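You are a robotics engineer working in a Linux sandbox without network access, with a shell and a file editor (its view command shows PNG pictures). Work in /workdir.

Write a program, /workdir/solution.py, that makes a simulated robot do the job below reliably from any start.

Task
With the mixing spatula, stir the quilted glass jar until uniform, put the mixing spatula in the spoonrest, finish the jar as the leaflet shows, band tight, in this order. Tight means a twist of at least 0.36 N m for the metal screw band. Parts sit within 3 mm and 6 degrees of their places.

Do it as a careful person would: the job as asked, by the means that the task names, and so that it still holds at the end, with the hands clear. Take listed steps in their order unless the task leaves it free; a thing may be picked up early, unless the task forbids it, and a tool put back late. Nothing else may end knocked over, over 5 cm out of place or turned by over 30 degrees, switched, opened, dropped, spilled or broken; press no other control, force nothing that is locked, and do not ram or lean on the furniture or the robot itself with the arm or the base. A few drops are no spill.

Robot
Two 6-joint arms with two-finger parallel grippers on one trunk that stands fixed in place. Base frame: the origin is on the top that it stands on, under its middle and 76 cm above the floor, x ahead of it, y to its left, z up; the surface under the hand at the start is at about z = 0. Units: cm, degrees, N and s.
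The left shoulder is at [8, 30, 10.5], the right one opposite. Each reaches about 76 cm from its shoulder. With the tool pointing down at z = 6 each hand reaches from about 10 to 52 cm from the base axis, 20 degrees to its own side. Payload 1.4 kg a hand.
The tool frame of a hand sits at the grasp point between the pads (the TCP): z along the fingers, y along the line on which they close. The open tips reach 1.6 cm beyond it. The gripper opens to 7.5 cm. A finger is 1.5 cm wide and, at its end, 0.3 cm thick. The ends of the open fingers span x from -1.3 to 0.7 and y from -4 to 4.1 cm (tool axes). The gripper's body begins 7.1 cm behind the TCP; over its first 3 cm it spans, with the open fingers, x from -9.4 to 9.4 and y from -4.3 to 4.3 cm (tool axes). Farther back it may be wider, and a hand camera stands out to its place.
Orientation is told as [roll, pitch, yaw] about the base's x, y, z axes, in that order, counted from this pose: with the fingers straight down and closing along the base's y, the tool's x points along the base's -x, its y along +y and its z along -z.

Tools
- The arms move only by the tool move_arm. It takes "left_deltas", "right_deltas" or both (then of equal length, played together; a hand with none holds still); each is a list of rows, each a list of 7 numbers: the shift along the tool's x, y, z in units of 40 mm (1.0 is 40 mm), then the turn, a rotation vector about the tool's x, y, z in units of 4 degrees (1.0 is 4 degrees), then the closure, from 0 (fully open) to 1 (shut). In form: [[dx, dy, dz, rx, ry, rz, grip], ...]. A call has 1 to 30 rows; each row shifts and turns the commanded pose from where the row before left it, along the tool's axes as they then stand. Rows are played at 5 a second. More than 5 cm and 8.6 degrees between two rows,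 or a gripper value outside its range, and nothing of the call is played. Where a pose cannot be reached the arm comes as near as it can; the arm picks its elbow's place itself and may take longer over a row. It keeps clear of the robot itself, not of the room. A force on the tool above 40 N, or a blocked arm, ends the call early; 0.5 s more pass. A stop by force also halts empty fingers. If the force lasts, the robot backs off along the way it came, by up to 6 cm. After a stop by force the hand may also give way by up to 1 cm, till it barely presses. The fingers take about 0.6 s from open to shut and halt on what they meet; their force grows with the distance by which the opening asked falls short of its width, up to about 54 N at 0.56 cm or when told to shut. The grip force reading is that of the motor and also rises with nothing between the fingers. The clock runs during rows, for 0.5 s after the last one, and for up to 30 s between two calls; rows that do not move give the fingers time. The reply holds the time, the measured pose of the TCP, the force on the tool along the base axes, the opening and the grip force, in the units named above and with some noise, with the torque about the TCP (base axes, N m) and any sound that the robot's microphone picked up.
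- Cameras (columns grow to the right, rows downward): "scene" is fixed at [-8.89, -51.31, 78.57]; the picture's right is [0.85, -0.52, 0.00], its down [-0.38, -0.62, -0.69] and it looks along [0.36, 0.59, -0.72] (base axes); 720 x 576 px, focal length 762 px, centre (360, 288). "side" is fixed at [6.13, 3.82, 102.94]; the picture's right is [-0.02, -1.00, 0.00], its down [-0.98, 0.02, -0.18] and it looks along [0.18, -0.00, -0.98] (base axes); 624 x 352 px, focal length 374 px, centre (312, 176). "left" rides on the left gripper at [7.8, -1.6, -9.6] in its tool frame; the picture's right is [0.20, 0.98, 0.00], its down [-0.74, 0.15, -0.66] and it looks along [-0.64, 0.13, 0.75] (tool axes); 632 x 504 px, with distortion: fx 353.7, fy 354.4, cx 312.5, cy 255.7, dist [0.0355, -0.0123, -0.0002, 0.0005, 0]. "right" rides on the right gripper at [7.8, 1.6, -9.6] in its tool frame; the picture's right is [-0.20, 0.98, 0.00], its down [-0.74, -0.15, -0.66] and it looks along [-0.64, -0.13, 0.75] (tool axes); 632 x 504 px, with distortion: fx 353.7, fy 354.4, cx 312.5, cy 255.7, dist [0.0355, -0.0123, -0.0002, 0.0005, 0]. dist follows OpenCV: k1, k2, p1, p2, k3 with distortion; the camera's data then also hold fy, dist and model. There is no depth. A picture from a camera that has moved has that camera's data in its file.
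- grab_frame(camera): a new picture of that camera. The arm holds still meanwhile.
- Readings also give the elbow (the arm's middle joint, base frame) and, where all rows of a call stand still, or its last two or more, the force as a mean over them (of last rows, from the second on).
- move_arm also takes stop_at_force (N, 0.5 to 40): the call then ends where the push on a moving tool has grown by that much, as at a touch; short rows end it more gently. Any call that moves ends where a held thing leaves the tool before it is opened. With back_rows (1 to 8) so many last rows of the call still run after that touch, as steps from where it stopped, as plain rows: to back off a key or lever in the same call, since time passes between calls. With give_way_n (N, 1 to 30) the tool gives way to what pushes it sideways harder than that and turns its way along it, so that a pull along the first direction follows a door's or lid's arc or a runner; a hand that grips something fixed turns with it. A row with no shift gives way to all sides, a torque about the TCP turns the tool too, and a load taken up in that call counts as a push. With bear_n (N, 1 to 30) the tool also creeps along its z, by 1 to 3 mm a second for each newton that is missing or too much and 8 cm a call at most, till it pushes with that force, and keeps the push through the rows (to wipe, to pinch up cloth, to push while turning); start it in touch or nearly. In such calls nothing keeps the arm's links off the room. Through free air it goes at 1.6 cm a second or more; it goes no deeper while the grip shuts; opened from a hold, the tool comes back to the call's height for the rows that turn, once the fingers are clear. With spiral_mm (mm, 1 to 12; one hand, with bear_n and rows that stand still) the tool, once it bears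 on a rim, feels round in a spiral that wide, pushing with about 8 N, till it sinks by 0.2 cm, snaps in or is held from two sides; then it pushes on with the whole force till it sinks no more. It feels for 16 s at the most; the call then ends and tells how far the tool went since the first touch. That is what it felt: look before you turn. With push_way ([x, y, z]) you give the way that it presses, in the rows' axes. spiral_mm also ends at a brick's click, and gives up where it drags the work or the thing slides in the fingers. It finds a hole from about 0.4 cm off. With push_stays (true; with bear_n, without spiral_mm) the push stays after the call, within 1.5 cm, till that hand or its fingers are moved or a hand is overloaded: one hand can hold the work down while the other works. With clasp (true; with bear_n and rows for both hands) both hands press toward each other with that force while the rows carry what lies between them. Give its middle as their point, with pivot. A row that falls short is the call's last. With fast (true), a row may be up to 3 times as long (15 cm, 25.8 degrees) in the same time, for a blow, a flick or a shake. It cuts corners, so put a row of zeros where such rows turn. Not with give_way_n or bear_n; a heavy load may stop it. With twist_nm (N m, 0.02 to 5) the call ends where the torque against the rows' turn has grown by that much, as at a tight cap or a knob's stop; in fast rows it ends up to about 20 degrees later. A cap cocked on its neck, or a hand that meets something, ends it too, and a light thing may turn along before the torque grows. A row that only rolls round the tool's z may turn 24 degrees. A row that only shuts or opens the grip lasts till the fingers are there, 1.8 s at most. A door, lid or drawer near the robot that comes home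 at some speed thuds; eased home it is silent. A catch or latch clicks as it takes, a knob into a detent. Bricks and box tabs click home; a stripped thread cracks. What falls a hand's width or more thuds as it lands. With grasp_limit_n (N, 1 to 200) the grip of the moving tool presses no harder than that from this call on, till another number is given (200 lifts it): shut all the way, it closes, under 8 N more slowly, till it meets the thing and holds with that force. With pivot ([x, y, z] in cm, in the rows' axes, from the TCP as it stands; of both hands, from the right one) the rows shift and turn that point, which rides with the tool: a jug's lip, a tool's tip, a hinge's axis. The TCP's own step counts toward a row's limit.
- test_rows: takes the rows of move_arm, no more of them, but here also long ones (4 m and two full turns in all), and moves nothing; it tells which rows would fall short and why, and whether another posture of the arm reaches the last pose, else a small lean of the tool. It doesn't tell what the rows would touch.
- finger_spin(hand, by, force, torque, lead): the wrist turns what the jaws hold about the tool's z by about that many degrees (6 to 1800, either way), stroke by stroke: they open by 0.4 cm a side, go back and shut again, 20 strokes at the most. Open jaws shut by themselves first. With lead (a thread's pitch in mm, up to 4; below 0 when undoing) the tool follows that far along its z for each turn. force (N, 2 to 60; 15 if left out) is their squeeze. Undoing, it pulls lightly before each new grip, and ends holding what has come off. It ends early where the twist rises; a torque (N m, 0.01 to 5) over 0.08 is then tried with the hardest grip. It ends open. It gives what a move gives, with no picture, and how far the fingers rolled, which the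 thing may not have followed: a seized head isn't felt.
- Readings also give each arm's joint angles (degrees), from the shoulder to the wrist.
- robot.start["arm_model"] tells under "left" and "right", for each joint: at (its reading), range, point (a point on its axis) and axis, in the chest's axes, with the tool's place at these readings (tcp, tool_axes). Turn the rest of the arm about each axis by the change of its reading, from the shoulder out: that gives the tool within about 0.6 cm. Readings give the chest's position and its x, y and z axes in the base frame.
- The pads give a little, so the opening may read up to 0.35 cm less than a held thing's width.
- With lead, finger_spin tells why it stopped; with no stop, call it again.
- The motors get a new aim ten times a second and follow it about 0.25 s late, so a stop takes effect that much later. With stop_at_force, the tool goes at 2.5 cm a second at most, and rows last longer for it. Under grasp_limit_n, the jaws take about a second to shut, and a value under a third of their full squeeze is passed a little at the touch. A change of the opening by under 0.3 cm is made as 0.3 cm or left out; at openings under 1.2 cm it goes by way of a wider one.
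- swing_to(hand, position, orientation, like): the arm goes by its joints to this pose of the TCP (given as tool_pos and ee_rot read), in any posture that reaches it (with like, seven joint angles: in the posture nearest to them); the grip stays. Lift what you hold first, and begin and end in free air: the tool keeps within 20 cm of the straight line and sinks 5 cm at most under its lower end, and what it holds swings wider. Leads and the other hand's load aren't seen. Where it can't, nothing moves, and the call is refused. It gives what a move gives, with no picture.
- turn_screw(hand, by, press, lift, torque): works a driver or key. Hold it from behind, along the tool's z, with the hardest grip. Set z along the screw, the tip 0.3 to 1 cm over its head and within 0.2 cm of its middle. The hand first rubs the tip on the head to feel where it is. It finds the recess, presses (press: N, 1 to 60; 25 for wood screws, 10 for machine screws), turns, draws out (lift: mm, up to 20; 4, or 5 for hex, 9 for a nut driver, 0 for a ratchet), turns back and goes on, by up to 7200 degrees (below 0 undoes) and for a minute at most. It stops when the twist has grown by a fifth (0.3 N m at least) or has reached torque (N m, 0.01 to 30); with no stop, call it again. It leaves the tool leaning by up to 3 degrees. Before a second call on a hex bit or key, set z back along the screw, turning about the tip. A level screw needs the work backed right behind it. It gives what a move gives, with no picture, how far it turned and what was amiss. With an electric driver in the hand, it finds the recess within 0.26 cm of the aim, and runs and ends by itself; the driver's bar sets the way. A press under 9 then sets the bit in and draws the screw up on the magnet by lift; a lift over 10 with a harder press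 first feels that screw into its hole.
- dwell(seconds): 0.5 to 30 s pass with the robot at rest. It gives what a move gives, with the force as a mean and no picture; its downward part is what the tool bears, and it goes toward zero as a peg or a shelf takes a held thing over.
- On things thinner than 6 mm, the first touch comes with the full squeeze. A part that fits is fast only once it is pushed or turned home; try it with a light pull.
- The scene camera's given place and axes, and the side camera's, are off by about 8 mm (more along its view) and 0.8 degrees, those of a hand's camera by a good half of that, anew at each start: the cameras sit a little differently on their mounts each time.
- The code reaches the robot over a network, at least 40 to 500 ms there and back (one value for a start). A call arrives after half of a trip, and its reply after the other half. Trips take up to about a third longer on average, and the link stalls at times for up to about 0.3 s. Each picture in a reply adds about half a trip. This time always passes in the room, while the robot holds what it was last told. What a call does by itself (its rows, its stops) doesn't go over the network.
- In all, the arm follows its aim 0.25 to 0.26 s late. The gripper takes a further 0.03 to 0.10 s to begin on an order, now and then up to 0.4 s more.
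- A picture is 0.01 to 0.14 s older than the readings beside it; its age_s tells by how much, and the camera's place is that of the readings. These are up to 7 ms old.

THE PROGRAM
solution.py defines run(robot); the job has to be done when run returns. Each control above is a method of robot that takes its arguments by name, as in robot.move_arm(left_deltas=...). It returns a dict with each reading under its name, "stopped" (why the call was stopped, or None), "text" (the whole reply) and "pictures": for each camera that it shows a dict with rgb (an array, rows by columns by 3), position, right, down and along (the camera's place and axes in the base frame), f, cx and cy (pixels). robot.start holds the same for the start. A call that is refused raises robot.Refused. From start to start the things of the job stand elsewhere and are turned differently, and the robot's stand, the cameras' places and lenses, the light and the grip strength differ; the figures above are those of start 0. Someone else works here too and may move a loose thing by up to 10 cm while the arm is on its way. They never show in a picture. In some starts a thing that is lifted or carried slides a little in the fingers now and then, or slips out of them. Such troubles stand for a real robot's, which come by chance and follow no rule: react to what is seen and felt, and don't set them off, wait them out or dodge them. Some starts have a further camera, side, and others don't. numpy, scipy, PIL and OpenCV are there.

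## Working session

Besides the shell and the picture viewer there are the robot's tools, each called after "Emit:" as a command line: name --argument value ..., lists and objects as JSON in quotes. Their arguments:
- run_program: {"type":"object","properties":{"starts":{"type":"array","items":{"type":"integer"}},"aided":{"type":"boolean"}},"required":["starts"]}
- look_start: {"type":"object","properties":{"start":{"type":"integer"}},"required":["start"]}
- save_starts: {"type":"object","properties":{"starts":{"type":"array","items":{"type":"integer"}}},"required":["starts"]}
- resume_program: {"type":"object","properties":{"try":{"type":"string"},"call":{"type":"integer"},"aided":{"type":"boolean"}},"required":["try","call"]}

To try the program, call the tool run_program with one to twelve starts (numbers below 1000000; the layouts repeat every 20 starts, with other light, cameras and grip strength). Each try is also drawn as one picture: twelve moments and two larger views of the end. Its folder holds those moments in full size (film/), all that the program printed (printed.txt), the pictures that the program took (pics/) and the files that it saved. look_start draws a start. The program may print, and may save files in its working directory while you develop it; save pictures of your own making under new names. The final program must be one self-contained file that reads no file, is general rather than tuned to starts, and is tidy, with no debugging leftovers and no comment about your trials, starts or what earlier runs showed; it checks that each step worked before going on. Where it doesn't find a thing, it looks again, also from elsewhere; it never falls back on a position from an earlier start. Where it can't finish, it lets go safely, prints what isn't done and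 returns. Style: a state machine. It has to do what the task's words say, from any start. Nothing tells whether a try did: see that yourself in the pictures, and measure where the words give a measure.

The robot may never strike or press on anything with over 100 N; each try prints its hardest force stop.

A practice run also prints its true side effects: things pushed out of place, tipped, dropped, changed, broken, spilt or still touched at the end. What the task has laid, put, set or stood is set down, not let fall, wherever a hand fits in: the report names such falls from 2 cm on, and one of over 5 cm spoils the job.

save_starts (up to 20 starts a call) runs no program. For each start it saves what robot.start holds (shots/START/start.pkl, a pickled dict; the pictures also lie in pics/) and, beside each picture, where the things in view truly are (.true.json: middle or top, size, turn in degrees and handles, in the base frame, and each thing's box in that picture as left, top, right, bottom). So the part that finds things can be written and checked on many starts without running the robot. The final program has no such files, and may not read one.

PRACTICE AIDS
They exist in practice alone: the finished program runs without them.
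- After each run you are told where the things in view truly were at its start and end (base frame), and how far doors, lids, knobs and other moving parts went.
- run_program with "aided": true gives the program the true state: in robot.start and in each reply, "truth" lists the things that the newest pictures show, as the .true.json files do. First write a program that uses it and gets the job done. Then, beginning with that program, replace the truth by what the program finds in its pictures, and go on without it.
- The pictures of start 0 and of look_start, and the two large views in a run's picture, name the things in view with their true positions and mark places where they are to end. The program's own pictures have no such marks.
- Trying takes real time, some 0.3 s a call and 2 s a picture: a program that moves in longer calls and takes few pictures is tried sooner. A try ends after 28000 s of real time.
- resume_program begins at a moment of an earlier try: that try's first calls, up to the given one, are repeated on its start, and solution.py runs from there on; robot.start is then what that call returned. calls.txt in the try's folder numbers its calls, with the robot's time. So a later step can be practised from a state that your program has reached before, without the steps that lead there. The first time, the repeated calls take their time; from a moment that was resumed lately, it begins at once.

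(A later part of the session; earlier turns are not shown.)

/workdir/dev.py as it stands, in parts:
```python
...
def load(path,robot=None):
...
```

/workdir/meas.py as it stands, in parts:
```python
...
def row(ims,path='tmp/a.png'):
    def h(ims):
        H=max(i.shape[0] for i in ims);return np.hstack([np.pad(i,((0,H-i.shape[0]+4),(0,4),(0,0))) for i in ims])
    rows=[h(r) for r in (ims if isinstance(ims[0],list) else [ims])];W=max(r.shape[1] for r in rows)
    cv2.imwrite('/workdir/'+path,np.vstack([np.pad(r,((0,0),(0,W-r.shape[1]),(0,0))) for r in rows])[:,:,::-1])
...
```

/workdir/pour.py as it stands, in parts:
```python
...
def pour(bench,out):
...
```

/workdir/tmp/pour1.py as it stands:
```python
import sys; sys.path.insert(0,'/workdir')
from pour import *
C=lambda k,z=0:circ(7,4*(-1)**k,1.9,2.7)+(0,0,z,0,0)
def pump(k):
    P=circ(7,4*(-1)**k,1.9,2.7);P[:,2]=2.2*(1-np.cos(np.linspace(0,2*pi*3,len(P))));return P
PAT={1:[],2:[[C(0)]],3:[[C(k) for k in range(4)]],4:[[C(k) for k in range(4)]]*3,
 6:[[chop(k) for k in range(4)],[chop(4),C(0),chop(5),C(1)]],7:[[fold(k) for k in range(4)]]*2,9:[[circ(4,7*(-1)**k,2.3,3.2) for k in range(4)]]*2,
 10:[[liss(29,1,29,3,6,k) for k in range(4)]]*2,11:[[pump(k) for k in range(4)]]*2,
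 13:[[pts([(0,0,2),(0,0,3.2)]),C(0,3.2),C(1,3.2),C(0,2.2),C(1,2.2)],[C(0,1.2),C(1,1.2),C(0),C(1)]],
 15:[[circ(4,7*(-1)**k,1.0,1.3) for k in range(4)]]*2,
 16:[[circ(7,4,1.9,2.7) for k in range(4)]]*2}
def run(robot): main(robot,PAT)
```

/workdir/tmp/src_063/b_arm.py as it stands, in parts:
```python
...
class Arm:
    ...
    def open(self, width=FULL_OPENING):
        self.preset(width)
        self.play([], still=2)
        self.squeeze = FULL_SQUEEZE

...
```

Emit:
run_program --starts '[1,2,3,4,6,7,9,10,11,13,15,16]' --aided true

```text
start 1: the program ran to its end; ended at 282 s after 129 calls; force stops 0; side effects: spilled 80 ml or g; scrub jar is still touched; something was spilt; picture: runs/064_start1/film.png
truly, at the start (base frame, cm): mixing spatula middle [25.9, -13.3, 0.3], turned -12.0 degrees; quilted glass jar middle [31.1, 5.1, 5.1], turned -90.0 degrees; spoonrest inside top [42.0, -7.5, 0.4], turned -90.0 degrees; flat metal lid middle [21.4, 16.1, 2.1], turned -90.0 degrees; round scrub label middle [43.2, 30.9, 3.9], turned -91.0 degrees; jar collar middle [41.8, 12.6, 1.7], turned -91.0 degrees; small wooden scoop middle [46.4, 24.5, 4.5], turned -91.0 degrees; essential oil vial middle [46.3, 19.0, 3.6], turned -91.0 degrees; metal screw band middle [28.5, 24.9, 0.8], turned -60.0 degrees; jar finishing board middle [42.7, 20.0, 2.0], turned -91.0 degrees; lid middle [33.5, 41.5, 7.5], turned -80.0 degrees; vanilla cap middle [26.0, 34.5, 9.8], turned -78.0 degrees; medium measuring spoon middle [30.9, -25.0, 0.6], turned 7.0 degrees; small measuring spoon middle [29.1, -29.9, 0.5], turned -2.0 degrees; lavender oil bottle middle [33.5, 41.5, 4.0], turned -80.0 degrees; vanilla extract bottle middle [26.0, 34.5, 5.1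], turned -78.0 degrees
truly, at the end (base frame, cm): mixing spatula middle [41.5, -7.2, 0.7], turned 90.0 degrees; quilted glass jar middle [42.9, 28.8, 10.5], turned -47.0 degrees; spoonrest inside top [42.0, -7.5, 0.4], turned -90.0 degrees; flat metal lid middle [21.4, 16.1, 2.1], turned -90.0 degrees; round scrub label middle [43.2, 30.9, 3.9], turned -91.0 degrees; jar collar middle [41.8, 12.6, 1.7], turned -91.0 degrees; small wooden scoop middle [46.4, 24.5, 4.5], turned -91.0 degrees; essential oil vial middle [46.3, 19.0, 3.6], turned -91.0 degrees; metal screw band middle [28.5, 24.9, 0.8], turned -60.0 degrees; medium measuring spoon middle [30.9, -25.0, 0.6], turned 7.0 degrees; small measuring spoon middle [29.1, -29.9, 0.5], turned -2.0 degrees; jar finishing board middle [42.7, 20.0, 2.0], turned -91.0 degrees; lid middle [33.5, 41.5, 7.5], turned -80.0 degrees; brown sugar tub lid middle [48.5, 43.5, 7.2], turned -76.0 degrees; vanilla cap middle [26.0, 34.5, 9.8], turned -78.0 degrees; large measuring spoon middle [31.5, -4.2, 0.9], turned 20.0 degrees
truly, parts that move: kitchen scale tare button slides from 0 (shut) to 2 (open) mm: -0 at the start, -0 to -0 on the way, -0 at the end
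until 129

start 2: the program ran to its end; ended at 302 s after 135 calls; force stops 0; side effects: spilled 80 ml or g; scrub jar is still touched; something was spilt; picture: runs/064_start2/film.png
truly, at the start (base frame, cm): mixing spatula middle [17.6, -14.3, 0.3], turned -10.0 degrees; quilted glass jar middle [31.1, 5.1, 5.1], turned -90.0 degrees; spoonrest inside top [42.0, -7.5, 0.4], turned -90.0 degrees; flat metal lid middle [20.5, 13.7, 2.1], turned -82.0 degrees; round scrub label middle [43.4, 30.4, 3.9], turned -90.0 degrees; jar collar middle [42.2, 12.1, 1.7], turned -90.0 degrees; small wooden scoop middle [46.6, 24.0, 4.5], turned -90.0 degrees; essential oil vial middle [46.6, 18.5, 3.6], turned -90.0 degrees; metal screw band middle [28.5, 24.9, 0.8], turned -60.0 degrees; jar finishing board middle [43.0, 19.5, 2.0], turned -90.0 degrees; lid middle [33.5, 41.5, 7.5], turned -80.0 degrees; vanilla cap middle [26.0, 34.5, 9.8], turned -78.0 degrees; medium measuring spoon middle [30.9, -25.0, 0.6], turned 7.0 degrees; small measuring spoon middle [29.1, -29.9, 0.5], turned -2.0 degrees; lavender oil bottle middle [33.5, 41.5, 4.0], turned -80.0 degrees; vanilla extract bottle middle [26.0, 34.5, 5.1], turned -78.0 degrees
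truly, at the end (base frame, cm): mixing spatula middle [41.6, -7.1, 0.7], turned 90.0 degrees; quilted glass jar middle [42.6, 28.5, 11.4], turned -47.0 degrees; spoonrest inside top [42.0, -7.5, 0.4], turned -90.0 degrees; flat metal lid middle [20.5, 13.7, 2.1], turned -82.0 degrees; round scrub label middle [43.4, 30.4, 3.9], turned -90.0 degrees; jar collar middle [42.2, 12.1, 1.7], turned -90.0 degrees; small wooden scoop middle [46.6, 24.0, 4.5], turned -90.0 degrees; essential oil vial middle [46.6, 18.5, 3.6], turned -90.0 degrees; metal screw band middle [28.5, 24.9, 0.8], turned -60.0 degrees; medium measuring spoon middle [30.9, -25.0, 0.6], turned 7.0 degrees; small measuring spoon middle [29.1, -29.9, 0.5], turned -2.0 degrees; jar finishing board middle [43.0, 19.5, 2.0], turned -90.0 degrees; lid middle [33.5, 41.5, 7.5], turned -80.0 degrees; vanilla cap middle [26.0, 34.5, 9.8], turned -78.0 degrees; large measuring spoon middle [31.5, -4.2, 0.9], turned 20.0 degrees; lavender oil bottle middle [33.5, 41.5, 4.0], turned -80.0 degrees
truly, parts that move: kitchen scale tare button slides from 0 (shut) to 2 (open) mm: -0 at the start, -0 to -0 on the way, -0 at the end
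until 135

start 3: the program ran to its end; ended at 344 s after 170 calls; force stops 0; side effects: spilled 80 ml or g; scrub jar is still touched; something was spilt; picture: runs/064_start3/film.png
truly, at the start (base frame, cm): mixing spatula middle [28.2, -18.2, 0.3], turned 1.0 degrees; quilted glass jar middle [31.1, 5.1, 5.1], turned -90.0 degrees; spoonrest inside top [42.0, -7.5, 0.4], turned -90.0 degrees; flat metal lid middle [22.7, 14.5, 2.1], turned -71.0 degrees; round scrub label middle [43.4, 30.4, 3.9], turned -90.0 degrees; jar collar middle [42.2, 12.1, 1.7], turned -90.0 degrees; small wooden scoop middle [46.6, 24.0, 4.5], turned -90.0 degrees; essential oil vial middle [46.6, 18.5, 3.6], turned -90.0 degrees; metal screw band middle [28.5, 24.9, 0.8], turned -60.0 degrees; jar finishing board middle [43.0, 19.5, 2.0], turned -90.0 degrees; lid middle [33.5, 41.5, 7.5], turned -80.0 degrees; vanilla cap middle [26.0, 34.5, 9.8], turned -78.0 degrees; medium measuring spoon middle [30.9, -25.0, 0.6], turned 7.0 degrees; small measuring spoon middle [29.1, -29.9, 0.5], turned -2.0 degrees; lavender oil bottle middle [33.5, 41.5, 4.0], turned -80.0 degrees; vanilla extract bottle middle [26.0, 34.5, 5.1], turned -78.0 degrees
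truly, at the end (base frame, cm): mixing spatula middle [41.9, -7.9, 0.7], turned 90.0 degrees; quilted glass jar middle [42.5, 28.7, 11.7], turned -48.0 degrees; spoonrest inside top [42.0, -7.5, 0.4], turned -90.0 degrees; flat metal lid middle [22.7, 14.5, 2.1], turned -71.0 degrees; round scrub label middle [43.4, 30.4, 3.9], turned -90.0 degrees; jar collar middle [42.2, 12.1, 1.7], turned -90.0 degrees; small wooden scoop middle [46.6, 24.0, 4.5], turned -90.0 degrees; essential oil vial middle [46.6, 18.5, 3.6], turned -90.0 degrees; metal screw band middle [28.5, 24.9, 0.8], turned -60.0 degrees; medium measuring spoon middle [30.9, -25.0, 0.6], turned 7.0 degrees; small measuring spoon middle [29.1, -29.9, 0.5], turned -2.0 degrees; jar finishing board middle [43.0, 19.5, 2.0], turned -90.0 degrees; large measuring spoon middle [31.5, -4.2, 0.9], turned 20.0 degrees; lid middle [33.5, 41.5, 7.5], turned -80.0 degrees; vanilla cap middle [26.0, 34.5, 9.8], turned -78.0 degrees; brown sugar tub lid middle [48.5, 43.5, 7.2], turned -76.0 degrees
truly, parts that move: kitchen scale tare button slides from 0 (shut) to 2 (open) mm: -0 at the start, -0 to -0 on the way, -0 at the end
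! take the spatula 68  the spatula is no longer where it was
until 170

start 4: the program ran to its end; ended at 350 s after 149 calls; force stops 0; side effects: spilled 79 ml or g; scrub jar is still touched; something was spilt; picture: runs/064_start4/film.png
truly, at the start (base frame, cm): mixing spatula middle [27.0, -16.6, 0.3], turned -18.0 degrees; quilted glass jar middle [31.1, 5.1, 5.1], turned -90.0 degrees; spoonrest inside top [42.0, -7.5, 0.4], turned -90.0 degrees; flat metal lid middle [21.3, 15.0, 2.1], turned -87.0 degrees; round scrub label middle [43.4, 30.4, 3.9], turned -90.0 degrees; jar collar middle [42.2, 12.1, 1.7], turned -90.0 degrees; small wooden scoop middle [46.6, 24.0, 4.5], turned -90.0 degrees; essential oil vial middle [46.6, 18.5, 3.6], turned -90.0 degrees; metal screw band middle [28.5, 24.9, 0.8], turned -60.0 degrees; jar finishing board middle [43.0, 19.5, 2.0], turned -90.0 degrees; lid middle [33.5, 41.5, 7.5], turned -80.0 degrees; vanilla cap middle [26.0, 34.5, 9.8], turned -78.0 degrees; medium measuring spoon middle [30.9, -25.0, 0.6], turned 7.0 degrees; small measuring spoon middle [29.1, -29.9, 0.5], turned -2.0 degrees; lavender oil bottle middle [33.5, 41.5, 4.0], turned -80.0 degrees; vanilla extract bottle middle [26.0, 34.5, 5.1], turned -78.0 degrees
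truly, at the end (base frame, cm): mixing spatula middle [41.6, -7.3, 0.7], turned 90.0 degrees; quilted glass jar middle [43.6, 28.9, 11.5], turned -47.0 degrees; spoonrest inside top [42.0, -7.5, 0.4], turned -90.0 degrees; flat metal lid middle [21.3, 15.0, 2.1], turned -87.0 degrees; round scrub label middle [43.4, 30.4, 3.9], turned -90.0 degrees; jar collar middle [42.2, 12.1, 1.7], turned -90.0 degrees; small wooden scoop middle [46.6, 24.0, 4.5], turned -90.0 degrees; essential oil vial middle [46.6, 18.5, 3.6], turned -90.0 degrees; metal screw band middle [28.5, 24.9, 0.8], turned -60.0 degrees; medium measuring spoon middle [30.9, -25.0, 0.6], turned 7.0 degrees; small measuring spoon middle [29.1, -29.9, 0.5], turned -2.0 degrees; jar finishing board middle [43.0, 19.5, 2.0], turned -90.0 degrees; lid middle [33.5, 41.5, 7.5], turned -80.0 degrees; vanilla cap middle [26.0, 34.5, 9.8], turned -78.0 degrees; large measuring spoon middle [31.5, -4.2, 0.9], turned 20.0 degrees; brown sugar tub lid middle [48.5, 43.5, 7.2], turned -76.0 degrees
truly, parts that move: kitchen scale tare button slides from 0 (shut) to 2 (open) mm: -0 at the start, -0 to -0 on the way, -0 at the end
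until 149

start 6: the program ran to its end; ended at 356 s after 143 calls; force stops 0; side effects: spilled 80 ml or g; scrub jar is still touched; something was spilt; picture: runs/064_start6/film.png
truly, at the start (base frame, cm): mixing spatula middle [26.5, -16.3, 0.3], turned -25.0 degrees; quilted glass jar middle [31.1, 5.1, 5.1], turned -90.0 degrees; spoonrest inside top [42.0, -7.5, 0.4], turned -90.0 degrees; flat metal lid middle [23.9, 15.5, 2.1], turned -83.0 degrees; round scrub label middle [43.4, 30.4, 3.9], turned -90.0 degrees; jar collar middle [42.2, 12.1, 1.7], turned -90.0 degrees; small wooden scoop middle [46.6, 24.0, 4.5], turned -90.0 degrees; essential oil vial middle [46.6, 18.5, 3.6], turned -90.0 degrees; metal screw band middle [28.5, 24.9, 0.8], turned -60.0 degrees; jar finishing board middle [43.0, 19.5, 2.0], turned -90.0 degrees; lid middle [33.5, 41.5, 7.5], turned -80.0 degrees; vanilla cap middle [26.0, 34.5, 9.8], turned -78.0 degrees; medium measuring spoon middle [30.9, -25.0, 0.6], turned 7.0 degrees; small measuring spoon middle [29.1, -29.9, 0.5], turned -2.0 degrees; lavender oil bottle middle [33.5, 41.5, 4.0], turned -80.0 degrees; vanilla extract bottle middle [26.0, 34.5, 5.1], turned -78.0 degrees
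truly, at the end (base frame, cm): mixing spatula middle [41.8, -7.1, 0.7], turned 90.0 degrees; quilted glass jar middle [42.9, 28.8, 10.6], turned -46.0 degrees; spoonrest inside top [42.0, -7.5, 0.4], turned -90.0 degrees; flat metal lid middle [23.9, 15.5, 2.1], turned -83.0 degrees; round scrub label middle [43.4, 30.4, 3.9], turned -90.0 degrees; jar collar middle [42.2, 12.1, 1.7], turned -90.0 degrees; small wooden scoop middle [46.6, 24.0, 4.5], turned -90.0 degrees; essential oil vial middle [46.6, 18.5, 3.6], turned -90.0 degrees; metal screw band middle [28.5, 24.9, 0.8], turned -60.0 degrees; medium measuring spoon middle [30.9, -25.0, 0.6], turned 7.0 degrees; small measuring spoon middle [29.1, -29.9, 0.5], turned -2.0 degrees; jar finishing board middle [43.0, 19.5, 2.0], turned -90.0 degrees; lid middle [33.5, 41.5, 7.5], turned -80.0 degrees; vanilla cap middle [26.0, 34.5, 9.8], turned -78.0 degrees; brown sugar tub lid middle [48.5, 43.5, 7.2], turned -76.0 degrees; lavender oil bottle middle [33.5, 41.5, 4.0], turned -80.0 degrees
truly, parts that move: kitchen scale tare button slides from 0 (shut) to 2 (open) mm: -0 at the start, -0 to -0 on the way, -0 at the end
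until 143

start 7: the program ran to its end; ended at 320 s after 145 calls; force stops 0; side effects: spilled 80 ml or g; scrub jar is still touched; something was spilt; picture: runs/064_start7/film.png
truly, at the start (base frame, cm): mixing spatula middle [19.8, -16.6, 0.3], turned -2.0 degrees; quilted glass jar middle [31.1, 5.1, 5.1], turned -90.0 degrees; spoonrest inside top [42.0, -7.5, 0.4], turned -90.0 degrees; flat metal lid middle [25.3, 15.3, 2.1], turned -90.0 degrees; round scrub label middle [43.1, 29.9, 3.9], turned -91.0 degrees; jar collar middle [41.7, 11.6, 1.7], turned -91.0 degrees; small wooden scoop middle [46.2, 23.4, 4.5], turned -91.0 degrees; essential oil vial middle [46.2, 17.9, 3.6], turned -91.0 degrees; metal screw band middle [28.5, 24.9, 0.8], turned -60.0 degrees; jar finishing board middle [42.6, 19.0, 2.0], turned -91.0 degrees; lid middle [33.5, 41.5, 7.5], turned -80.0 degrees; vanilla cap middle [26.0, 34.5, 9.8], turned -78.0 degrees; medium measuring spoon middle [30.9, -25.0, 0.6], turned 7.0 degrees; small measuring spoon middle [29.1, -29.9, 0.5], turned -2.0 degrees; lavender oil bottle middle [33.5, 41.5, 4.0], turned -80.0 degrees; vanilla extract bottle middle [26.0, 34.5, 5.1], turned -78.0 degrees
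truly, at the end (base frame, cm): mixing spatula middle [42.0, -6.9, 0.7], turned 91.0 degrees; quilted glass jar middle [42.7, 28.9, 11.0], turned -45.0 degrees; spoonrest inside top [42.0, -7.5, 0.4], turned -90.0 degrees; flat metal lid middle [25.3, 15.3, 2.1], turned -90.0 degrees; round scrub label middle [43.1, 29.9, 3.9], turned -91.0 degrees; jar collar middle [41.7, 11.6, 1.7], turned -91.0 degrees; small wooden scoop middle [46.2, 23.4, 4.5], turned -91.0 degrees; essential oil vial middle [46.2, 17.9, 3.6], turned -91.0 degrees; metal screw band middle [28.5, 24.9, 0.8], turned -60.0 degrees; medium measuring spoon middle [30.9, -25.0, 0.6], turned 7.0 degrees; small measuring spoon middle [29.1, -29.9, 0.5], turned -2.0 degrees; jar finishing board middle [42.6, 19.0, 2.0], turned -91.0 degrees; lid middle [33.5, 41.5, 7.5], turned -80.0 degrees; vanilla cap middle [26.0, 34.5, 9.8], turned -78.0 degrees; brown sugar tub lid middle [48.5, 43.5, 7.2], turned -76.0 degrees; large measuring spoon middle [31.5, -4.2, 0.9], turned 20.0 degrees
truly, parts that move: kitchen scale tare button slides from 0 (shut) to 2 (open) mm: -0 at the start, -0 to -0 on the way, -0 at the end
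until 145

start 9: the program ran to its end; ended at 343 s after 147 calls; force stops 0; side effects: spilled 80 ml or g; scrub jar is still touched; something was spilt; picture: runs/064_start9/film.png
truly, at the start (base frame, cm): mixing spatula middle [25.7, -17.6, 0.3], turned -17.0 degrees; quilted glass jar middle [31.1, 5.1, 5.1], turned -90.0 degrees; spoonrest inside top [42.0, -7.5, 0.4], turned -90.0 degrees; flat metal lid middle [21.8, 13.7, 2.1], turned -98.0 degrees; round scrub label middle [43.2, 30.0, 3.9], turned -90.0 degrees; jar collar middle [42.0, 11.7, 1.7], turned -90.0 degrees; small wooden scoop middle [46.4, 23.6, 4.5], turned -90.0 degrees; essential oil vial middle [46.4, 18.1, 3.6], turned -90.0 degrees; metal screw band middle [28.5, 24.9, 0.8], turned -60.0 degrees; jar finishing board middle [42.8, 19.1, 2.0], turned -90.0 degrees; lid middle [33.5, 41.5, 7.5], turned -80.0 degrees; vanilla cap middle [26.0, 34.5, 9.8], turned -78.0 degrees; medium measuring spoon middle [30.9, -25.0, 0.6], turned 7.0 degrees; small measuring spoon middle [29.1, -29.9, 0.5], turned -2.0 degrees; lavender oil bottle middle [33.5, 41.5, 4.0], turned -80.0 degrees; vanilla extract bottle middle [26.0, 34.5, 5.1], turned -78.0 degrees
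truly, at the end (base frame, cm): mixing spatula middle [42.0, -7.4, 0.7], turned 92.0 degrees; quilted glass jar middle [42.9, 29.1, 11.6], turned -47.0 degrees; spoonrest inside top [42.0, -7.5, 0.4], turned -90.0 degrees; flat metal lid middle [21.8, 13.7, 2.1], turned -98.0 degrees; round scrub label middle [43.2, 30.0, 3.9], turned -90.0 degrees; jar collar middle [42.0, 11.7, 1.7], turned -90.0 degrees; small wooden scoop middle [46.4, 23.6, 4.5], turned -90.0 degrees; essential oil vial middle [46.4, 18.1, 3.6], turned -90.0 degrees; metal screw band middle [28.5, 24.9, 0.8], turned -60.0 degrees; medium measuring spoon middle [30.9, -25.0, 0.6], turned 7.0 degrees; small measuring spoon middle [29.1, -29.9, 0.5], turned -2.0 degrees; jar finishing board middle [42.8, 19.1, 2.0], turned -90.0 degrees; lid middle [33.5, 41.5, 7.5], turned -80.0 degrees; vanilla cap middle [26.0, 34.5, 9.8], turned -78.0 degrees; large measuring spoon middle [31.5, -4.2, 0.9], turned 20.0 degrees; brown sugar tub lid middle [48.5, 43.5, 7.2], turned -76.0 degrees
truly, parts that move: kitchen scale tare button slides from 0 (shut) to 2 (open) mm: -0 at the start, -0 to -0 on the way, -0 at the end
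until 147

start 10: the program ran to its end; ended at 637 s after 263 calls; force stops 0; side effects: spilled 80 ml or g; scrub jar is still touched; something was spilt; picture: runs/064_start10/film.png
truly, at the start (base frame, cm): mixing spatula middle [16.6, -14.0, 0.3], turned 7.0 degrees; quilted glass jar middle [31.1, 5.1, 5.1], turned -90.0 degrees; spoonrest inside top [42.0, -7.5, 0.4], turned -90.0 degrees; flat metal lid middle [24.9, 15.5, 2.1], turned -89.0 degrees; round scrub label middle [43.4, 30.4, 3.9], turned -90.0 degrees; jar collar middle [42.2, 12.1, 1.7], turned -90.0 degrees; small wooden scoop middle [46.6, 24.0, 4.5], turned -90.0 degrees; essential oil vial middle [46.6, 18.5, 3.6], turned -90.0 degrees; metal screw band middle [28.5, 24.9, 0.8], turned -60.0 degrees; jar finishing board middle [43.0, 19.5, 2.0], turned -90.0 degrees; lid middle [33.5, 41.5, 7.5], turned -80.0 degrees; vanilla cap middle [26.0, 34.5, 9.8], turned -78.0 degrees; medium measuring spoon middle [30.9, -25.0, 0.6], turned 7.0 degrees; small measuring spoon middle [29.1, -29.9, 0.5], turned -2.0 degrees; lavender oil bottle middle [33.5, 41.5, 4.0], turned -80.0 degrees; vanilla extract bottle middle [26.0, 34.5, 5.1], turned -78.0 degrees
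truly, at the end (base frame, cm): mixing spatula middle [41.9, -6.9, 0.7], turned 91.0 degrees; quilted glass jar middle [42.5, 28.7, 11.3], turned -48.0 degrees; spoonrest inside top [42.0, -7.5, 0.4], turned -90.0 degrees; flat metal lid middle [24.9, 15.5, 2.1], turned -89.0 degrees; round scrub label middle [43.4, 30.4, 3.9], turned -90.0 degrees; jar collar middle [42.2, 12.1, 1.7], turned -90.0 degrees; small wooden scoop middle [46.6, 24.0, 4.5], turned -90.0 degrees; essential oil vial middle [46.6, 18.5, 3.6], turned -90.0 degrees; metal screw band middle [28.5, 24.9, 0.8], turned -60.0 degrees; medium measuring spoon middle [30.9, -25.0, 0.6], turned 7.0 degrees; small measuring spoon middle [29.1, -29.9, 0.5], turned -2.0 degrees; jar finishing board middle [43.0, 19.5, 2.0], turned -90.0 degrees; lid middle [33.5, 41.5, 7.5], turned -80.0 degrees; large measuring spoon middle [31.5, -4.2, 0.9], turned 20.0 degrees; vanilla cap middle [26.0, 34.5, 9.8], turned -78.0 degrees; brown sugar tub lid middle [48.5, 43.5, 7.2], turned -76.0 degrees
truly, parts that move: kitchen scale tare button slides from 0 (shut) to 2 (open) mm: -0 at the start, -0 to -0 on the way, -0 at the end
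! lay the spatula in the spoonrest 107  the spatula does not lie in the hand as it should
! lay the spatula in the spoonrest 166  the spatula does not lie in the hand as it should
until 263

start 11: the program ran to its end; ended at 426 s after 176 calls; force stops 0; side effects: spilled 80 ml or g; scrub jar is still touched; something was spilt; picture: runs/064_start11/film.png
truly, at the start (base frame, cm): mixing spatula middle [24.7, -19.0, 0.3], turned 3.0 degrees; quilted glass jar middle [31.1, 5.1, 5.1], turned -90.0 degrees; spoonrest inside top [42.0, -7.5, 0.4], turned -90.0 degrees; flat metal lid middle [20.4, 13.9, 2.1], turned -101.0 degrees; round scrub label middle [43.4, 30.4, 3.9], turned -90.0 degrees; jar collar middle [42.2, 12.1, 1.7], turned -90.0 degrees; small wooden scoop middle [46.6, 24.0, 4.5], turned -90.0 degrees; essential oil vial middle [46.6, 18.5, 3.6], turned -90.0 degrees; metal screw band middle [28.5, 24.9, 0.8], turned -60.0 degrees; jar finishing board middle [43.0, 19.5, 2.0], turned -90.0 degrees; lid middle [33.5, 41.5, 7.5], turned -80.0 degrees; vanilla cap middle [26.0, 34.5, 9.8], turned -78.0 degrees; medium measuring spoon middle [30.9, -25.0, 0.6], turned 7.0 degrees; small measuring spoon middle [29.1, -29.9, 0.5], turned -2.0 degrees; lavender oil bottle middle [33.5, 41.5, 4.0], turned -80.0 degrees; vanilla extract bottle middle [26.0, 34.5, 5.1], turned -78.0 degrees
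truly, at the end (base frame, cm): mixing spatula middle [41.7, -7.1, 0.7], turned 91.0 degrees; quilted glass jar middle [42.5, 29.0, 10.8], turned -44.0 degrees; spoonrest inside top [42.0, -7.5, 0.4], turned -90.0 degrees; flat metal lid middle [20.4, 13.9, 2.1], turned -101.0 degrees; round scrub label middle [43.4, 30.4, 3.9], turned -90.0 degrees; jar collar middle [42.2, 12.1, 1.7], turned -90.0 degrees; small wooden scoop middle [46.6, 24.0, 4.5], turned -90.0 degrees; essential oil vial middle [46.6, 18.5, 3.6], turned -90.0 degrees; metal screw band middle [28.5, 24.9, 0.8], turned -60.0 degrees; medium measuring spoon middle [30.9, -25.0, 0.6], turned 7.0 degrees; small measuring spoon middle [29.1, -29.9, 0.5], turned -2.0 degrees; jar finishing board middle [43.0, 19.5, 2.0], turned -90.0 degrees; lid middle [33.5, 41.5, 7.5], turned -80.0 degrees; vanilla cap middle [26.0, 34.5, 9.8], turned -78.0 degrees; lavender oil bottle middle [33.5, 41.5, 4.0], turned -80.0 degrees; large measuring spoon middle [31.5, -4.2, 0.9], turned 20.0 degrees
truly, parts that move: kitchen scale tare button slides from 0 (shut) to 2 (open) mm: -0 at the start, -0 to -0 on the way, -0 at the end
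until 176

start 13: the program ran to its end; ended at 753 s after 355 calls; force stops 0; side effects: spilled 80 ml or g; scrub jar is still touched; something was spilt; picture: runs/064_start13/film.png
truly, at the start (base frame, cm): mixing spatula middle [25.8, -16.3, 0.3], turned 2.0 degrees; quilted glass jar middle [31.1, 5.1, 5.1], turned -90.0 degrees; spoonrest inside top [42.0, -7.5, 0.4], turned -90.0 degrees; flat metal lid middle [25.6, 14.4, 2.1], turned -93.0 degrees; round scrub label middle [43.4, 30.4, 3.9], turned -90.0 degrees; jar collar middle [42.2, 12.1, 1.7], turned -90.0 degrees; small wooden scoop middle [46.6, 24.0, 4.5], turned -90.0 degrees; essential oil vial middle [46.6, 18.5, 3.6], turned -90.0 degrees; metal screw band middle [28.5, 24.9, 0.8], turned -60.0 degrees; jar finishing board middle [43.0, 19.5, 2.0], turned -90.0 degrees; lid middle [33.5, 41.5, 7.5], turned -80.0 degrees; vanilla cap middle [26.0, 34.5, 9.8], turned -78.0 degrees; medium measuring spoon middle [30.9, -25.0, 0.6], turned 7.0 degrees; lavender oil bottle middle [33.5, 41.5, 4.0], turned -80.0 degrees; small measuring spoon middle [29.1, -29.9, 0.5], turned -2.0 degrees; vanilla extract bottle middle [26.0, 34.5, 5.1], turned -78.0 degrees
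truly, at the end (base frame, cm): mixing spatula middle [42.0, -6.5, 0.7], turned 91.0 degrees; quilted glass jar middle [42.5, 28.4, 12.7], turned -47.0 degrees; spoonrest inside top [41.9, -7.5, 0.4], turned -90.0 degrees; flat metal lid middle [25.6, 14.4, 2.1], turned -93.0 degrees; round scrub label middle [43.4, 30.4, 3.9], turned -90.0 degrees; jar collar middle [42.2, 12.1, 1.7], turned -90.0 degrees; small wooden scoop middle [46.6, 24.0, 4.5], turned -90.0 degrees; essential oil vial middle [46.6, 18.5, 3.6], turned -90.0 degrees; metal screw band middle [28.5, 24.9, 0.8], turned -60.0 degrees; medium measuring spoon middle [30.9, -25.0, 0.6], turned 7.0 degrees; small measuring spoon middle [29.1, -29.9, 0.5], turned -2.0 degrees; jar finishing board middle [43.0, 19.5, 2.0], turned -90.0 degrees; large measuring spoon middle [31.5, -4.2, 0.9], turned 20.0 degrees; lid middle [33.5, 41.5, 7.5], turned -80.0 degrees; vanilla cap middle [26.0, 34.5, 9.8], turned -78.0 degrees; spoonrest middle [41.9, -7.5, 0.6], turned -90.0 degrees
truly, parts that move: kitchen scale tare button slides from 0 (shut) to 2 (open) mm: -0 at the start, -0 to -0 on the way, -0 at the end
! lay the spatula in the spoonrest 115  the spatula is not inside the spoonrest
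! take the spatula 129  the fingers missed the spatula
! take the spatula 143  the fingers missed the spatula
! stir 172  the spatula does not lie in the hand as it should
! lay the spatula in the spoonrest 182  the spatula does not lie in the hand as it should
! take the spatula 208  the fingers missed the spatula
! stir 244  the spatula does not lie in the hand as it should
! lay the spatula in the spoonrest 254  the spatula does not lie in the hand as it should
until 355

start 15: the program ran to its end; ended at 320 s after 143 calls; force stops 0; side effects: spilled 80 ml or g; scrub jar is still touched; something was spilt; picture: runs/064_start15/film.png
truly, at the start (base frame, cm): mixing spatula middle [22.6, -16.6, 0.3], turned -19.0 degrees; quilted glass jar middle [31.1, 5.1, 5.1], turned -90.0 degrees; spoonrest inside top [42.0, -7.5, 0.4], turned -90.0 degrees; flat metal lid middle [25.3, 14.9, 2.1], turned -106.0 degrees; round scrub label middle [43.4, 30.4, 3.9], turned -90.0 degrees; jar collar middle [42.2, 12.1, 1.7], turned -90.0 degrees; small wooden scoop middle [46.6, 24.0, 4.5], turned -90.0 degrees; essential oil vial middle [46.6, 18.5, 3.6], turned -90.0 degrees; metal screw band middle [28.5, 24.9, 0.8], turned -60.0 degrees; jar finishing board middle [43.0, 19.5, 2.0], turned -90.0 degrees; lid middle [33.5, 41.5, 7.5], turned -80.0 degrees; vanilla cap middle [26.0, 34.5, 9.8], turned -78.0 degrees; medium measuring spoon middle [30.9, -25.0, 0.6], turned 7.0 degrees; small measuring spoon middle [29.1, -29.9, 0.5], turned -2.0 degrees; lavender oil bottle middle [33.5, 41.5, 4.0], turned -80.0 degrees; vanilla extract bottle middle [26.0, 34.5, 5.1], turned -78.0 degrees
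truly, at the end (base frame, cm): mixing spatula middle [41.9, -7.5, 0.7], turned 89.0 degrees; quilted glass jar middle [42.6, 28.8, 10.7], turned -47.0 degrees; spoonrest inside top [42.0, -7.5, 0.4], turned -90.0 degrees; flat metal lid middle [25.3, 14.9, 2.1], turned -106.0 degrees; round scrub label middle [43.4, 30.4, 3.9], turned -90.0 degrees; jar collar middle [42.2, 12.1, 1.7], turned -90.0 degrees; small wooden scoop middle [46.6, 24.0, 4.5], turned -90.0 degrees; essential oil vial middle [46.6, 18.5, 3.6], turned -90.0 degrees; metal screw band middle [28.5, 24.9, 0.8], turned -60.0 degrees; medium measuring spoon middle [30.9, -25.0, 0.6], turned 7.0 degrees; small measuring spoon middle [29.1, -29.9, 0.5], turned -2.0 degrees; jar finishing board middle [43.0, 19.5, 2.0], turned -90.0 degrees; lid middle [33.5, 41.5, 7.5], turned -80.0 degrees; vanilla cap middle [26.0, 34.5, 9.8], turned -78.0 degrees; large measuring spoon middle [31.5, -4.2, 0.9], turned 20.0 degrees; lavender oil bottle middle [33.5, 41.5, 4.0], turned -80.0 degrees
truly, parts that move: kitchen scale tare button slides from 0 (shut) to 2 (open) mm: -0 at the start, -0 to -0 on the way, -0 at the end
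until 143

start 16: the program crashed; ended at 321 s after 144 calls; force stops 0; side effects: none; picture: runs/064_start16/film.png
truly, at the start (base frame, cm): mixing spatula middle [21.4, -16.1, 0.3], turned 4.0 degrees; quilted glass jar middle [31.1, 5.1, 5.1], turned -90.0 degrees; spoonrest inside top [42.0, -7.5, 0.4], turned -90.0 degrees; flat metal lid middle [23.2, 14.7, 2.1], turned -66.0 degrees; round scrub label middle [43.4, 30.4, 3.9], turned -90.0 degrees; jar collar middle [42.2, 12.1, 1.7], turned -90.0 degrees; small wooden scoop middle [46.6, 24.0, 4.5], turned -90.0 degrees; essential oil vial middle [46.6, 18.5, 3.6], turned -90.0 degrees; metal screw band middle [28.5, 24.9, 0.8], turned -60.0 degrees; jar finishing board middle [43.0, 19.5, 2.0], turned -90.0 degrees; lid middle [33.5, 41.5, 7.5], turned -80.0 degrees; vanilla cap middle [26.0, 34.5, 9.8], turned -78.0 degrees; medium measuring spoon middle [30.9, -25.0, 0.6], turned 7.0 degrees; small measuring spoon middle [29.1, -29.9, 0.5], turned -2.0 degrees; lavender oil bottle middle [33.5, 41.5, 4.0], turned -80.0 degrees; vanilla extract bottle middle [26.0, 34.5, 5.1], turned -78.0 degrees
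truly, at the end (base frame, cm): mixing spatula middle [19.2, -11.1, 0.3], turned -1.0 degrees; quilted glass jar middle [31.1, 5.0, 5.1], turned -90.0 degrees; spoonrest inside top [42.0, -7.5, 0.4], turned -90.0 degrees; flat metal lid middle [23.2, 14.7, 2.1], turned -66.0 degrees; round scrub label middle [43.4, 30.4, 3.9], turned -90.0 degrees; jar collar middle [42.2, 12.1, 1.7], turned -90.0 degrees; small wooden scoop middle [46.6, 24.0, 4.5], turned -90.0 degrees; essential oil vial middle [46.6, 18.5, 3.6], turned -90.0 degrees; metal screw band middle [28.5, 24.9, 0.8], turned -60.0 degrees; spoonrest middle [42.0, -7.5, 0.6], turned -90.0 degrees; vanilla cap middle [26.0, 34.5, 9.8], turned -78.0 degrees; large measuring spoon middle [31.5, -4.2, 0.9], turned 20.0 degrees; vanilla extract bottle middle [26.0, 34.5, 5.1], turned -78.0 degrees; lid middle [33.5, 41.5, 7.5], turned -80.0 degrees; ramekin middle [51.5, -23.0, 2.3], turned -90.0 degrees; medium measuring spoon middle [30.9, -25.0, 0.6], turned 7.0 degrees
truly, parts that move: kitchen scale tare button slides from 0 (shut) to 2 (open) mm: -0 at the start, -0 to -0 on the way, -0 at the end
! lay the spatula in the spoonrest 110  the spatula does not lie in the hand as it should
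! stir 136  the spatula slipped out of the hand
Traceback (most recent call last):
  File "solution.py", line 12, in run
    def run(robot): main(robot,PAT)
                    ~~~~^^^^^^^^^^^
  File "/workdir/pour.py", line 39, in main
    go(robot,until='lay the lid on',scene=False)
    ~~^^^^^^^^^^^^^^^^^^^^^^^^^^^^^^^^^^^^^^^^^^
  File "/workdir/wrap.py", line 63, in go
    core.finish(bench,core.work(bench,state))
                      ~~~~~~~~~^^^^^^^^^^^^^
  File "/workdir/src/k_machine.py", line 47, in work
    if attempt(step, bench, thing):
       ~~~~~~~^^^^^^^^^^^^^^^^^^^^
  File "/workdir/src/k_machine.py", line 34, in attempt
    action(*arguments)
    ~~~~~~^^^^^^^^^^^^
  File "/workdir/wrap.py", line 55, in g
    try: return f(b,th)
                ~^^^^^^
  File "/workdir/src/h_stir.py", line 141, in lay_spatula
    bench.measure_held(arm, [view], (0.3, 0.1, 0.2, 0, 2, 1))
    ~~~~~~~~~~~~~~~~~~^^^^^^^^^^^^^^^^^^^^^^^^^^^^^^^^^^^^^^^
  File "/workdir/src/f_bench.py", line 103, in measure_held
    self.note_hold(arm, *fit_edges(arm.held.edges, arm.pose @ arm.hold, views, spread))
                                   ^^^^^^^^^^^^^^
AttributeError: 'NoneType' object has no attribute 'edges'
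```

```bash
cd /workdir && ./build.sh; grep -v "^   find" runs/064_start16/log.txt | cut -c1-190 | tail -50; sed -n 70,102p src/g_take.py
```

```text
1915 lines
== survey the table call 0 t 0 17:18:57
== take the spatula call 62 t 99.6 17:23:45
   fit 21 spatula  ['r66'] [ 22.58 -16.19  -0.18] y4 t0 q0.71 d0.24 T [21.4, -16.1, 0.3] 
   fit 22 spatula  ['r68'] [ 22.64 -16.14  -0.14] y5 t0 q0.64 d0.08 T [21.4, -16.1, 0.3] 
   land 74 [0.07 0.11 0.35]
   shut 75 1.07 [-0.4 -0.2  1.2]
== stir call 76 t 149.6 17:24:27
   fit 23 jar  ['l80', 'l82'] [31.83  5.4  -0.49] y0 t0 q0.56 d0.09 T [31.1, 5.1, 5.1] 
   fit 24 spatula _held ['l80', 'l82'] [31.68  5.41 20.23] y-10 t90 q0.75 d0.33 T [30.9, 5.0, 20.6] 90
   shut 85 6.51 [-1.1  1.1 -0.2]
look 178.0 [31.1, 4.9, 19.6] t90 | jar [31.1, 5.1, 5.1] y-90.0 t0 17:25:12
   fit 25 spatula _held ['l88'] [31.89  5.31 18.99] y92 t90 q0.84 d0.14 T [31.1, 4.9, 19.6] 90
look 209.1 [31.1, 5.1, 19.4] t95 | jar [31.1, 5.1, 5.1] y-90.0 t0 17:30:28
   fit 26 spatula _held ['l95'] [31.86  5.51 18.74] y112 t96 q0.77 d0.32 T [31.1, 5.1, 19.4] 95
look 240.4 [31.3, 5.3, 19.1] t93 | jar [31.1, 5.0, 5.1] y-90.0 t0 17:35:03
== lay the spatula in the spoonrest call 105 t 245.8 17:35:11
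   fit 27 spoonrest  ['r110'] [42.84 -6.61 -0.71] y91 t0 q0.65 d0.49 T [42.0, -7.5, 0.4] 
   fit 28 spatula _held ['r110'] [42.8  -7.41  6.85] y91 t2 q0.56 d0.29 T [41.8, -7.8, 7.4] 5
!! lay the spatula in the spoonrest 110 the spatula does not lie in the hand as it should
== take the spatula call 114 t 266.8 17:35:52
   land 119 [0.26 0.18 0.48]
   shut 121 1.15 [-0.4 -0.7  0.8]
      ~ 122 spatula [ 21.9 -16.    0.3] y2 t0
   fit 29 spatula  ['r124'] [ 22.99 -15.93  -0.1 ] y3 t0 q0.59 d0.41 T [21.9, -16.0, 0.3] 
   fit 30 spatula  ['r127'] [ 23.02 -16.08  -0.2 ] y3 t0 q0.72 d0.18 T [21.9, -16.0, 0.3] 
   fit 31 spatula  ['r129'] [ 23.03 -15.97  -0.17] y3 t0 q0.61 d0.11 T [21.9, -16.0, 0.3] 
   land 132 [0.1  0.1  0.39]
   shut 133 1.07 [-0.5 -0.3 -0. ]
== stir call 134 t 303.3 17:36:59
# 135 move_arm stopped in row 10 (right hand): the held thing left the tool; the commanded pose is now the measured one {'stopped in row 10 (right hand)': 'the held thing left the tool; the 
!! stir 136 the spatula slipped out of the hand
      ~ 137 spatula [ 19.2 -11.1   0.3] y-1 t0
== lay the spatula in the spoonrest call 140 t 312.0 17:37:12
   fit 32 spoonrest  ['r144'] [42.82 -6.67 -0.7 ] y91 t0 q0.93 d0.07 T [42.0, -7.5, 0.4] 
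end call 144 t 320.2 17:37:27 support [np.int64(3725), np.int64(3076)]
def back_away(arm):
    """Get a hand out of whatever it was doing; what it carries, it keeps."""
    arm.anchor()
    if arm.held:
        way = Z
    else:
        way = -arm.pose[:3, 2]
        if arm.closure == 1 and arm.opening > 0.3:
            arm.open(arm.opening + 1.2)
    length = 4
    while length and arm.chain.margin(arm.joints_for(shifted(arm.target, length * way), arm.goal)) < 0:
        length -= 1
    arm.shift(length * way, speed=4)


def hook(arm, top, radius, tilt, twist=0.0):
    """Put a held ring over a rim: come down tilted, catch the rim with its low side, level it.

    top is the rim's pose, with the low side at its -x; twist is the ring's turn against it.
    """
    def tool(angle, slack, depth):
        ring = top @ pose((-radius - slack, 0, -depth), turn(-angle * Y)) @ level(radius * X, twist)
        return ring @ inverse(arm.hold)

    slack, depth = tilt / 22, tilt / 25
    arm.move(tool(tilt, slack, -1.5), speed=6)
    arm.move(tool(tilt, slack, depth), speed=3)
    arm.move(tool(tilt, -0.4, depth), tool(tilt / 2, -0.4, depth), tool(0, -0.3, depth),
             tool(0, 0, depth + 0.1), speed=1.2, still=1)
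    arm.dip(0.8, arm.hold[:3, 3])
    return top[2, 3] - (arm.pose @ arm.hold)[2, 3]
```

```bash
cd /workdir && cat > tmp/ps.py <<'E'
import sys;sys.path.insert(0,'/workdir')
from meas import *
run=sys.argv[1];rows=[]
for s in sys.argv[2:]:
    d=pickle.load(open(f'/workdir/runs/{run}_start{s}/pour.pkl','rb'));H=260
    f=lambda i:cv2.resize(np.ascontiguousarray(i),(i.shape[1]*H//i.shape[0],H),interpolation=cv2.INTER_AREA)
    ims=[f(d['walls'][-1]),f(d['top'])]+[f(i) for i in d['strip'][:2]];cv2.putText(ims[0],s,(3,22),0,.8,(255,0,0),2);rows.append(ims)
row(rows)
E
python tmp/ps.py 064 1 2 3 4
```

```text
(no output)
```

View /workdir/tmp/a.png

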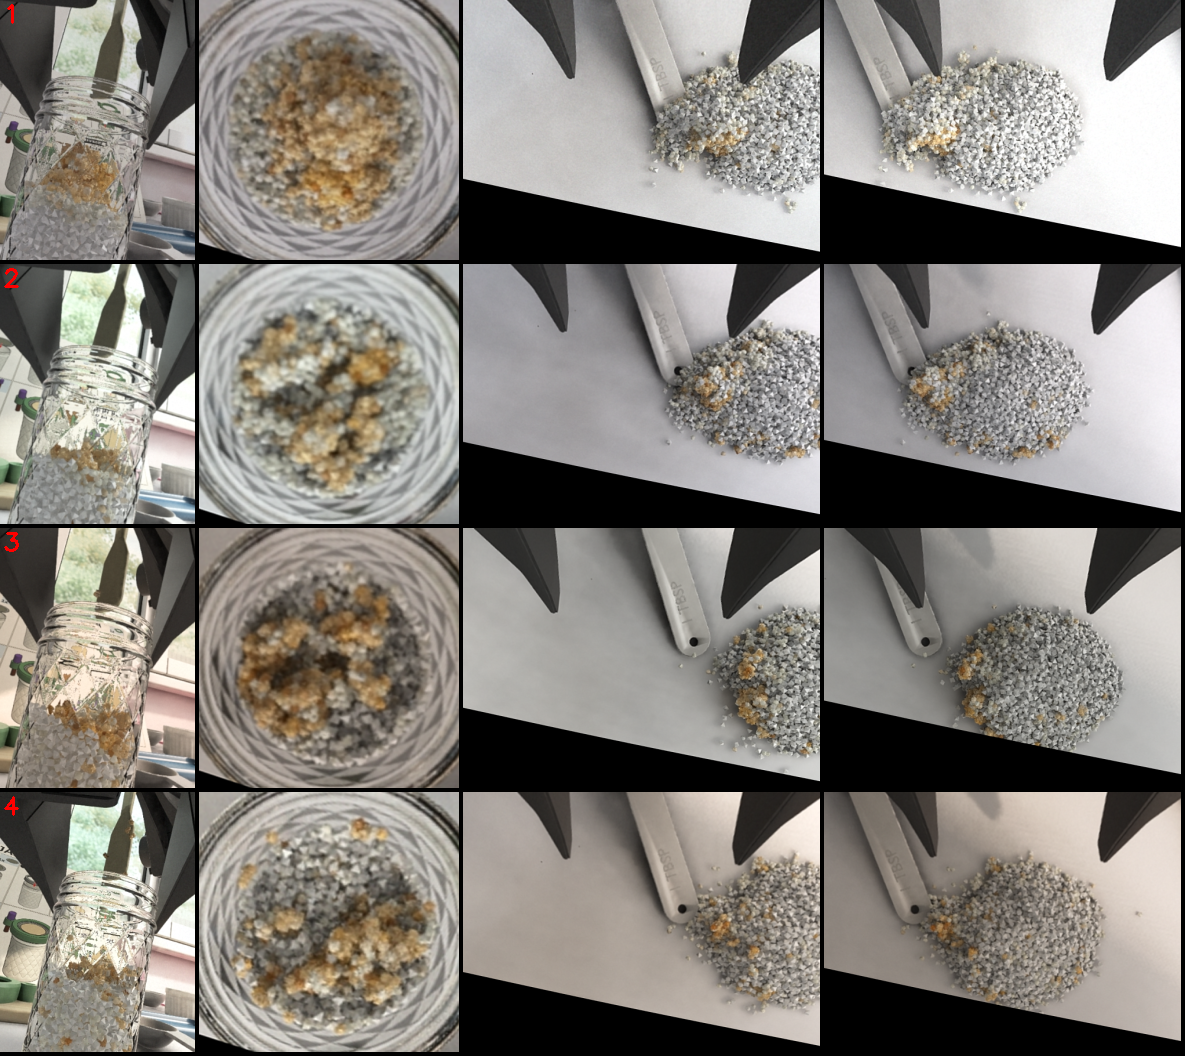

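```bash
cd /workdir && cat > tmp/ps.py <<'E'
import sys;sys.path.insert(0,'/workdir')
from meas import *
run=sys.argv[1];rows=[]
for s in sys.argv[2:]:
    d=pickle.load(open(f'/workdir/runs/{run}_start{s}/pour.pkl','rb'));H=260
    f=lambda i:cv2.resize(np.ascontiguousarray(i),(i.shape[1]*H//i.shape[0],H),interpolation=cv2.INTER_AREA)
    ims=[f(d['walls'][-1][200:]),f(d['top']),f(d['tilts'][0][120:]),f(d['strip'][1][60:380,80:480])];cv2.putText(ims[0],s,(3,22),0,.8,(255,0,0),2);rows.append(ims)
row(rows)
E
python tmp/ps.py 064 6 7 9 10 11; cp tmp/a.png tmp/b.png;  python tmp/ps.py 064 13 15 4 1
```

```text
(no output)
```

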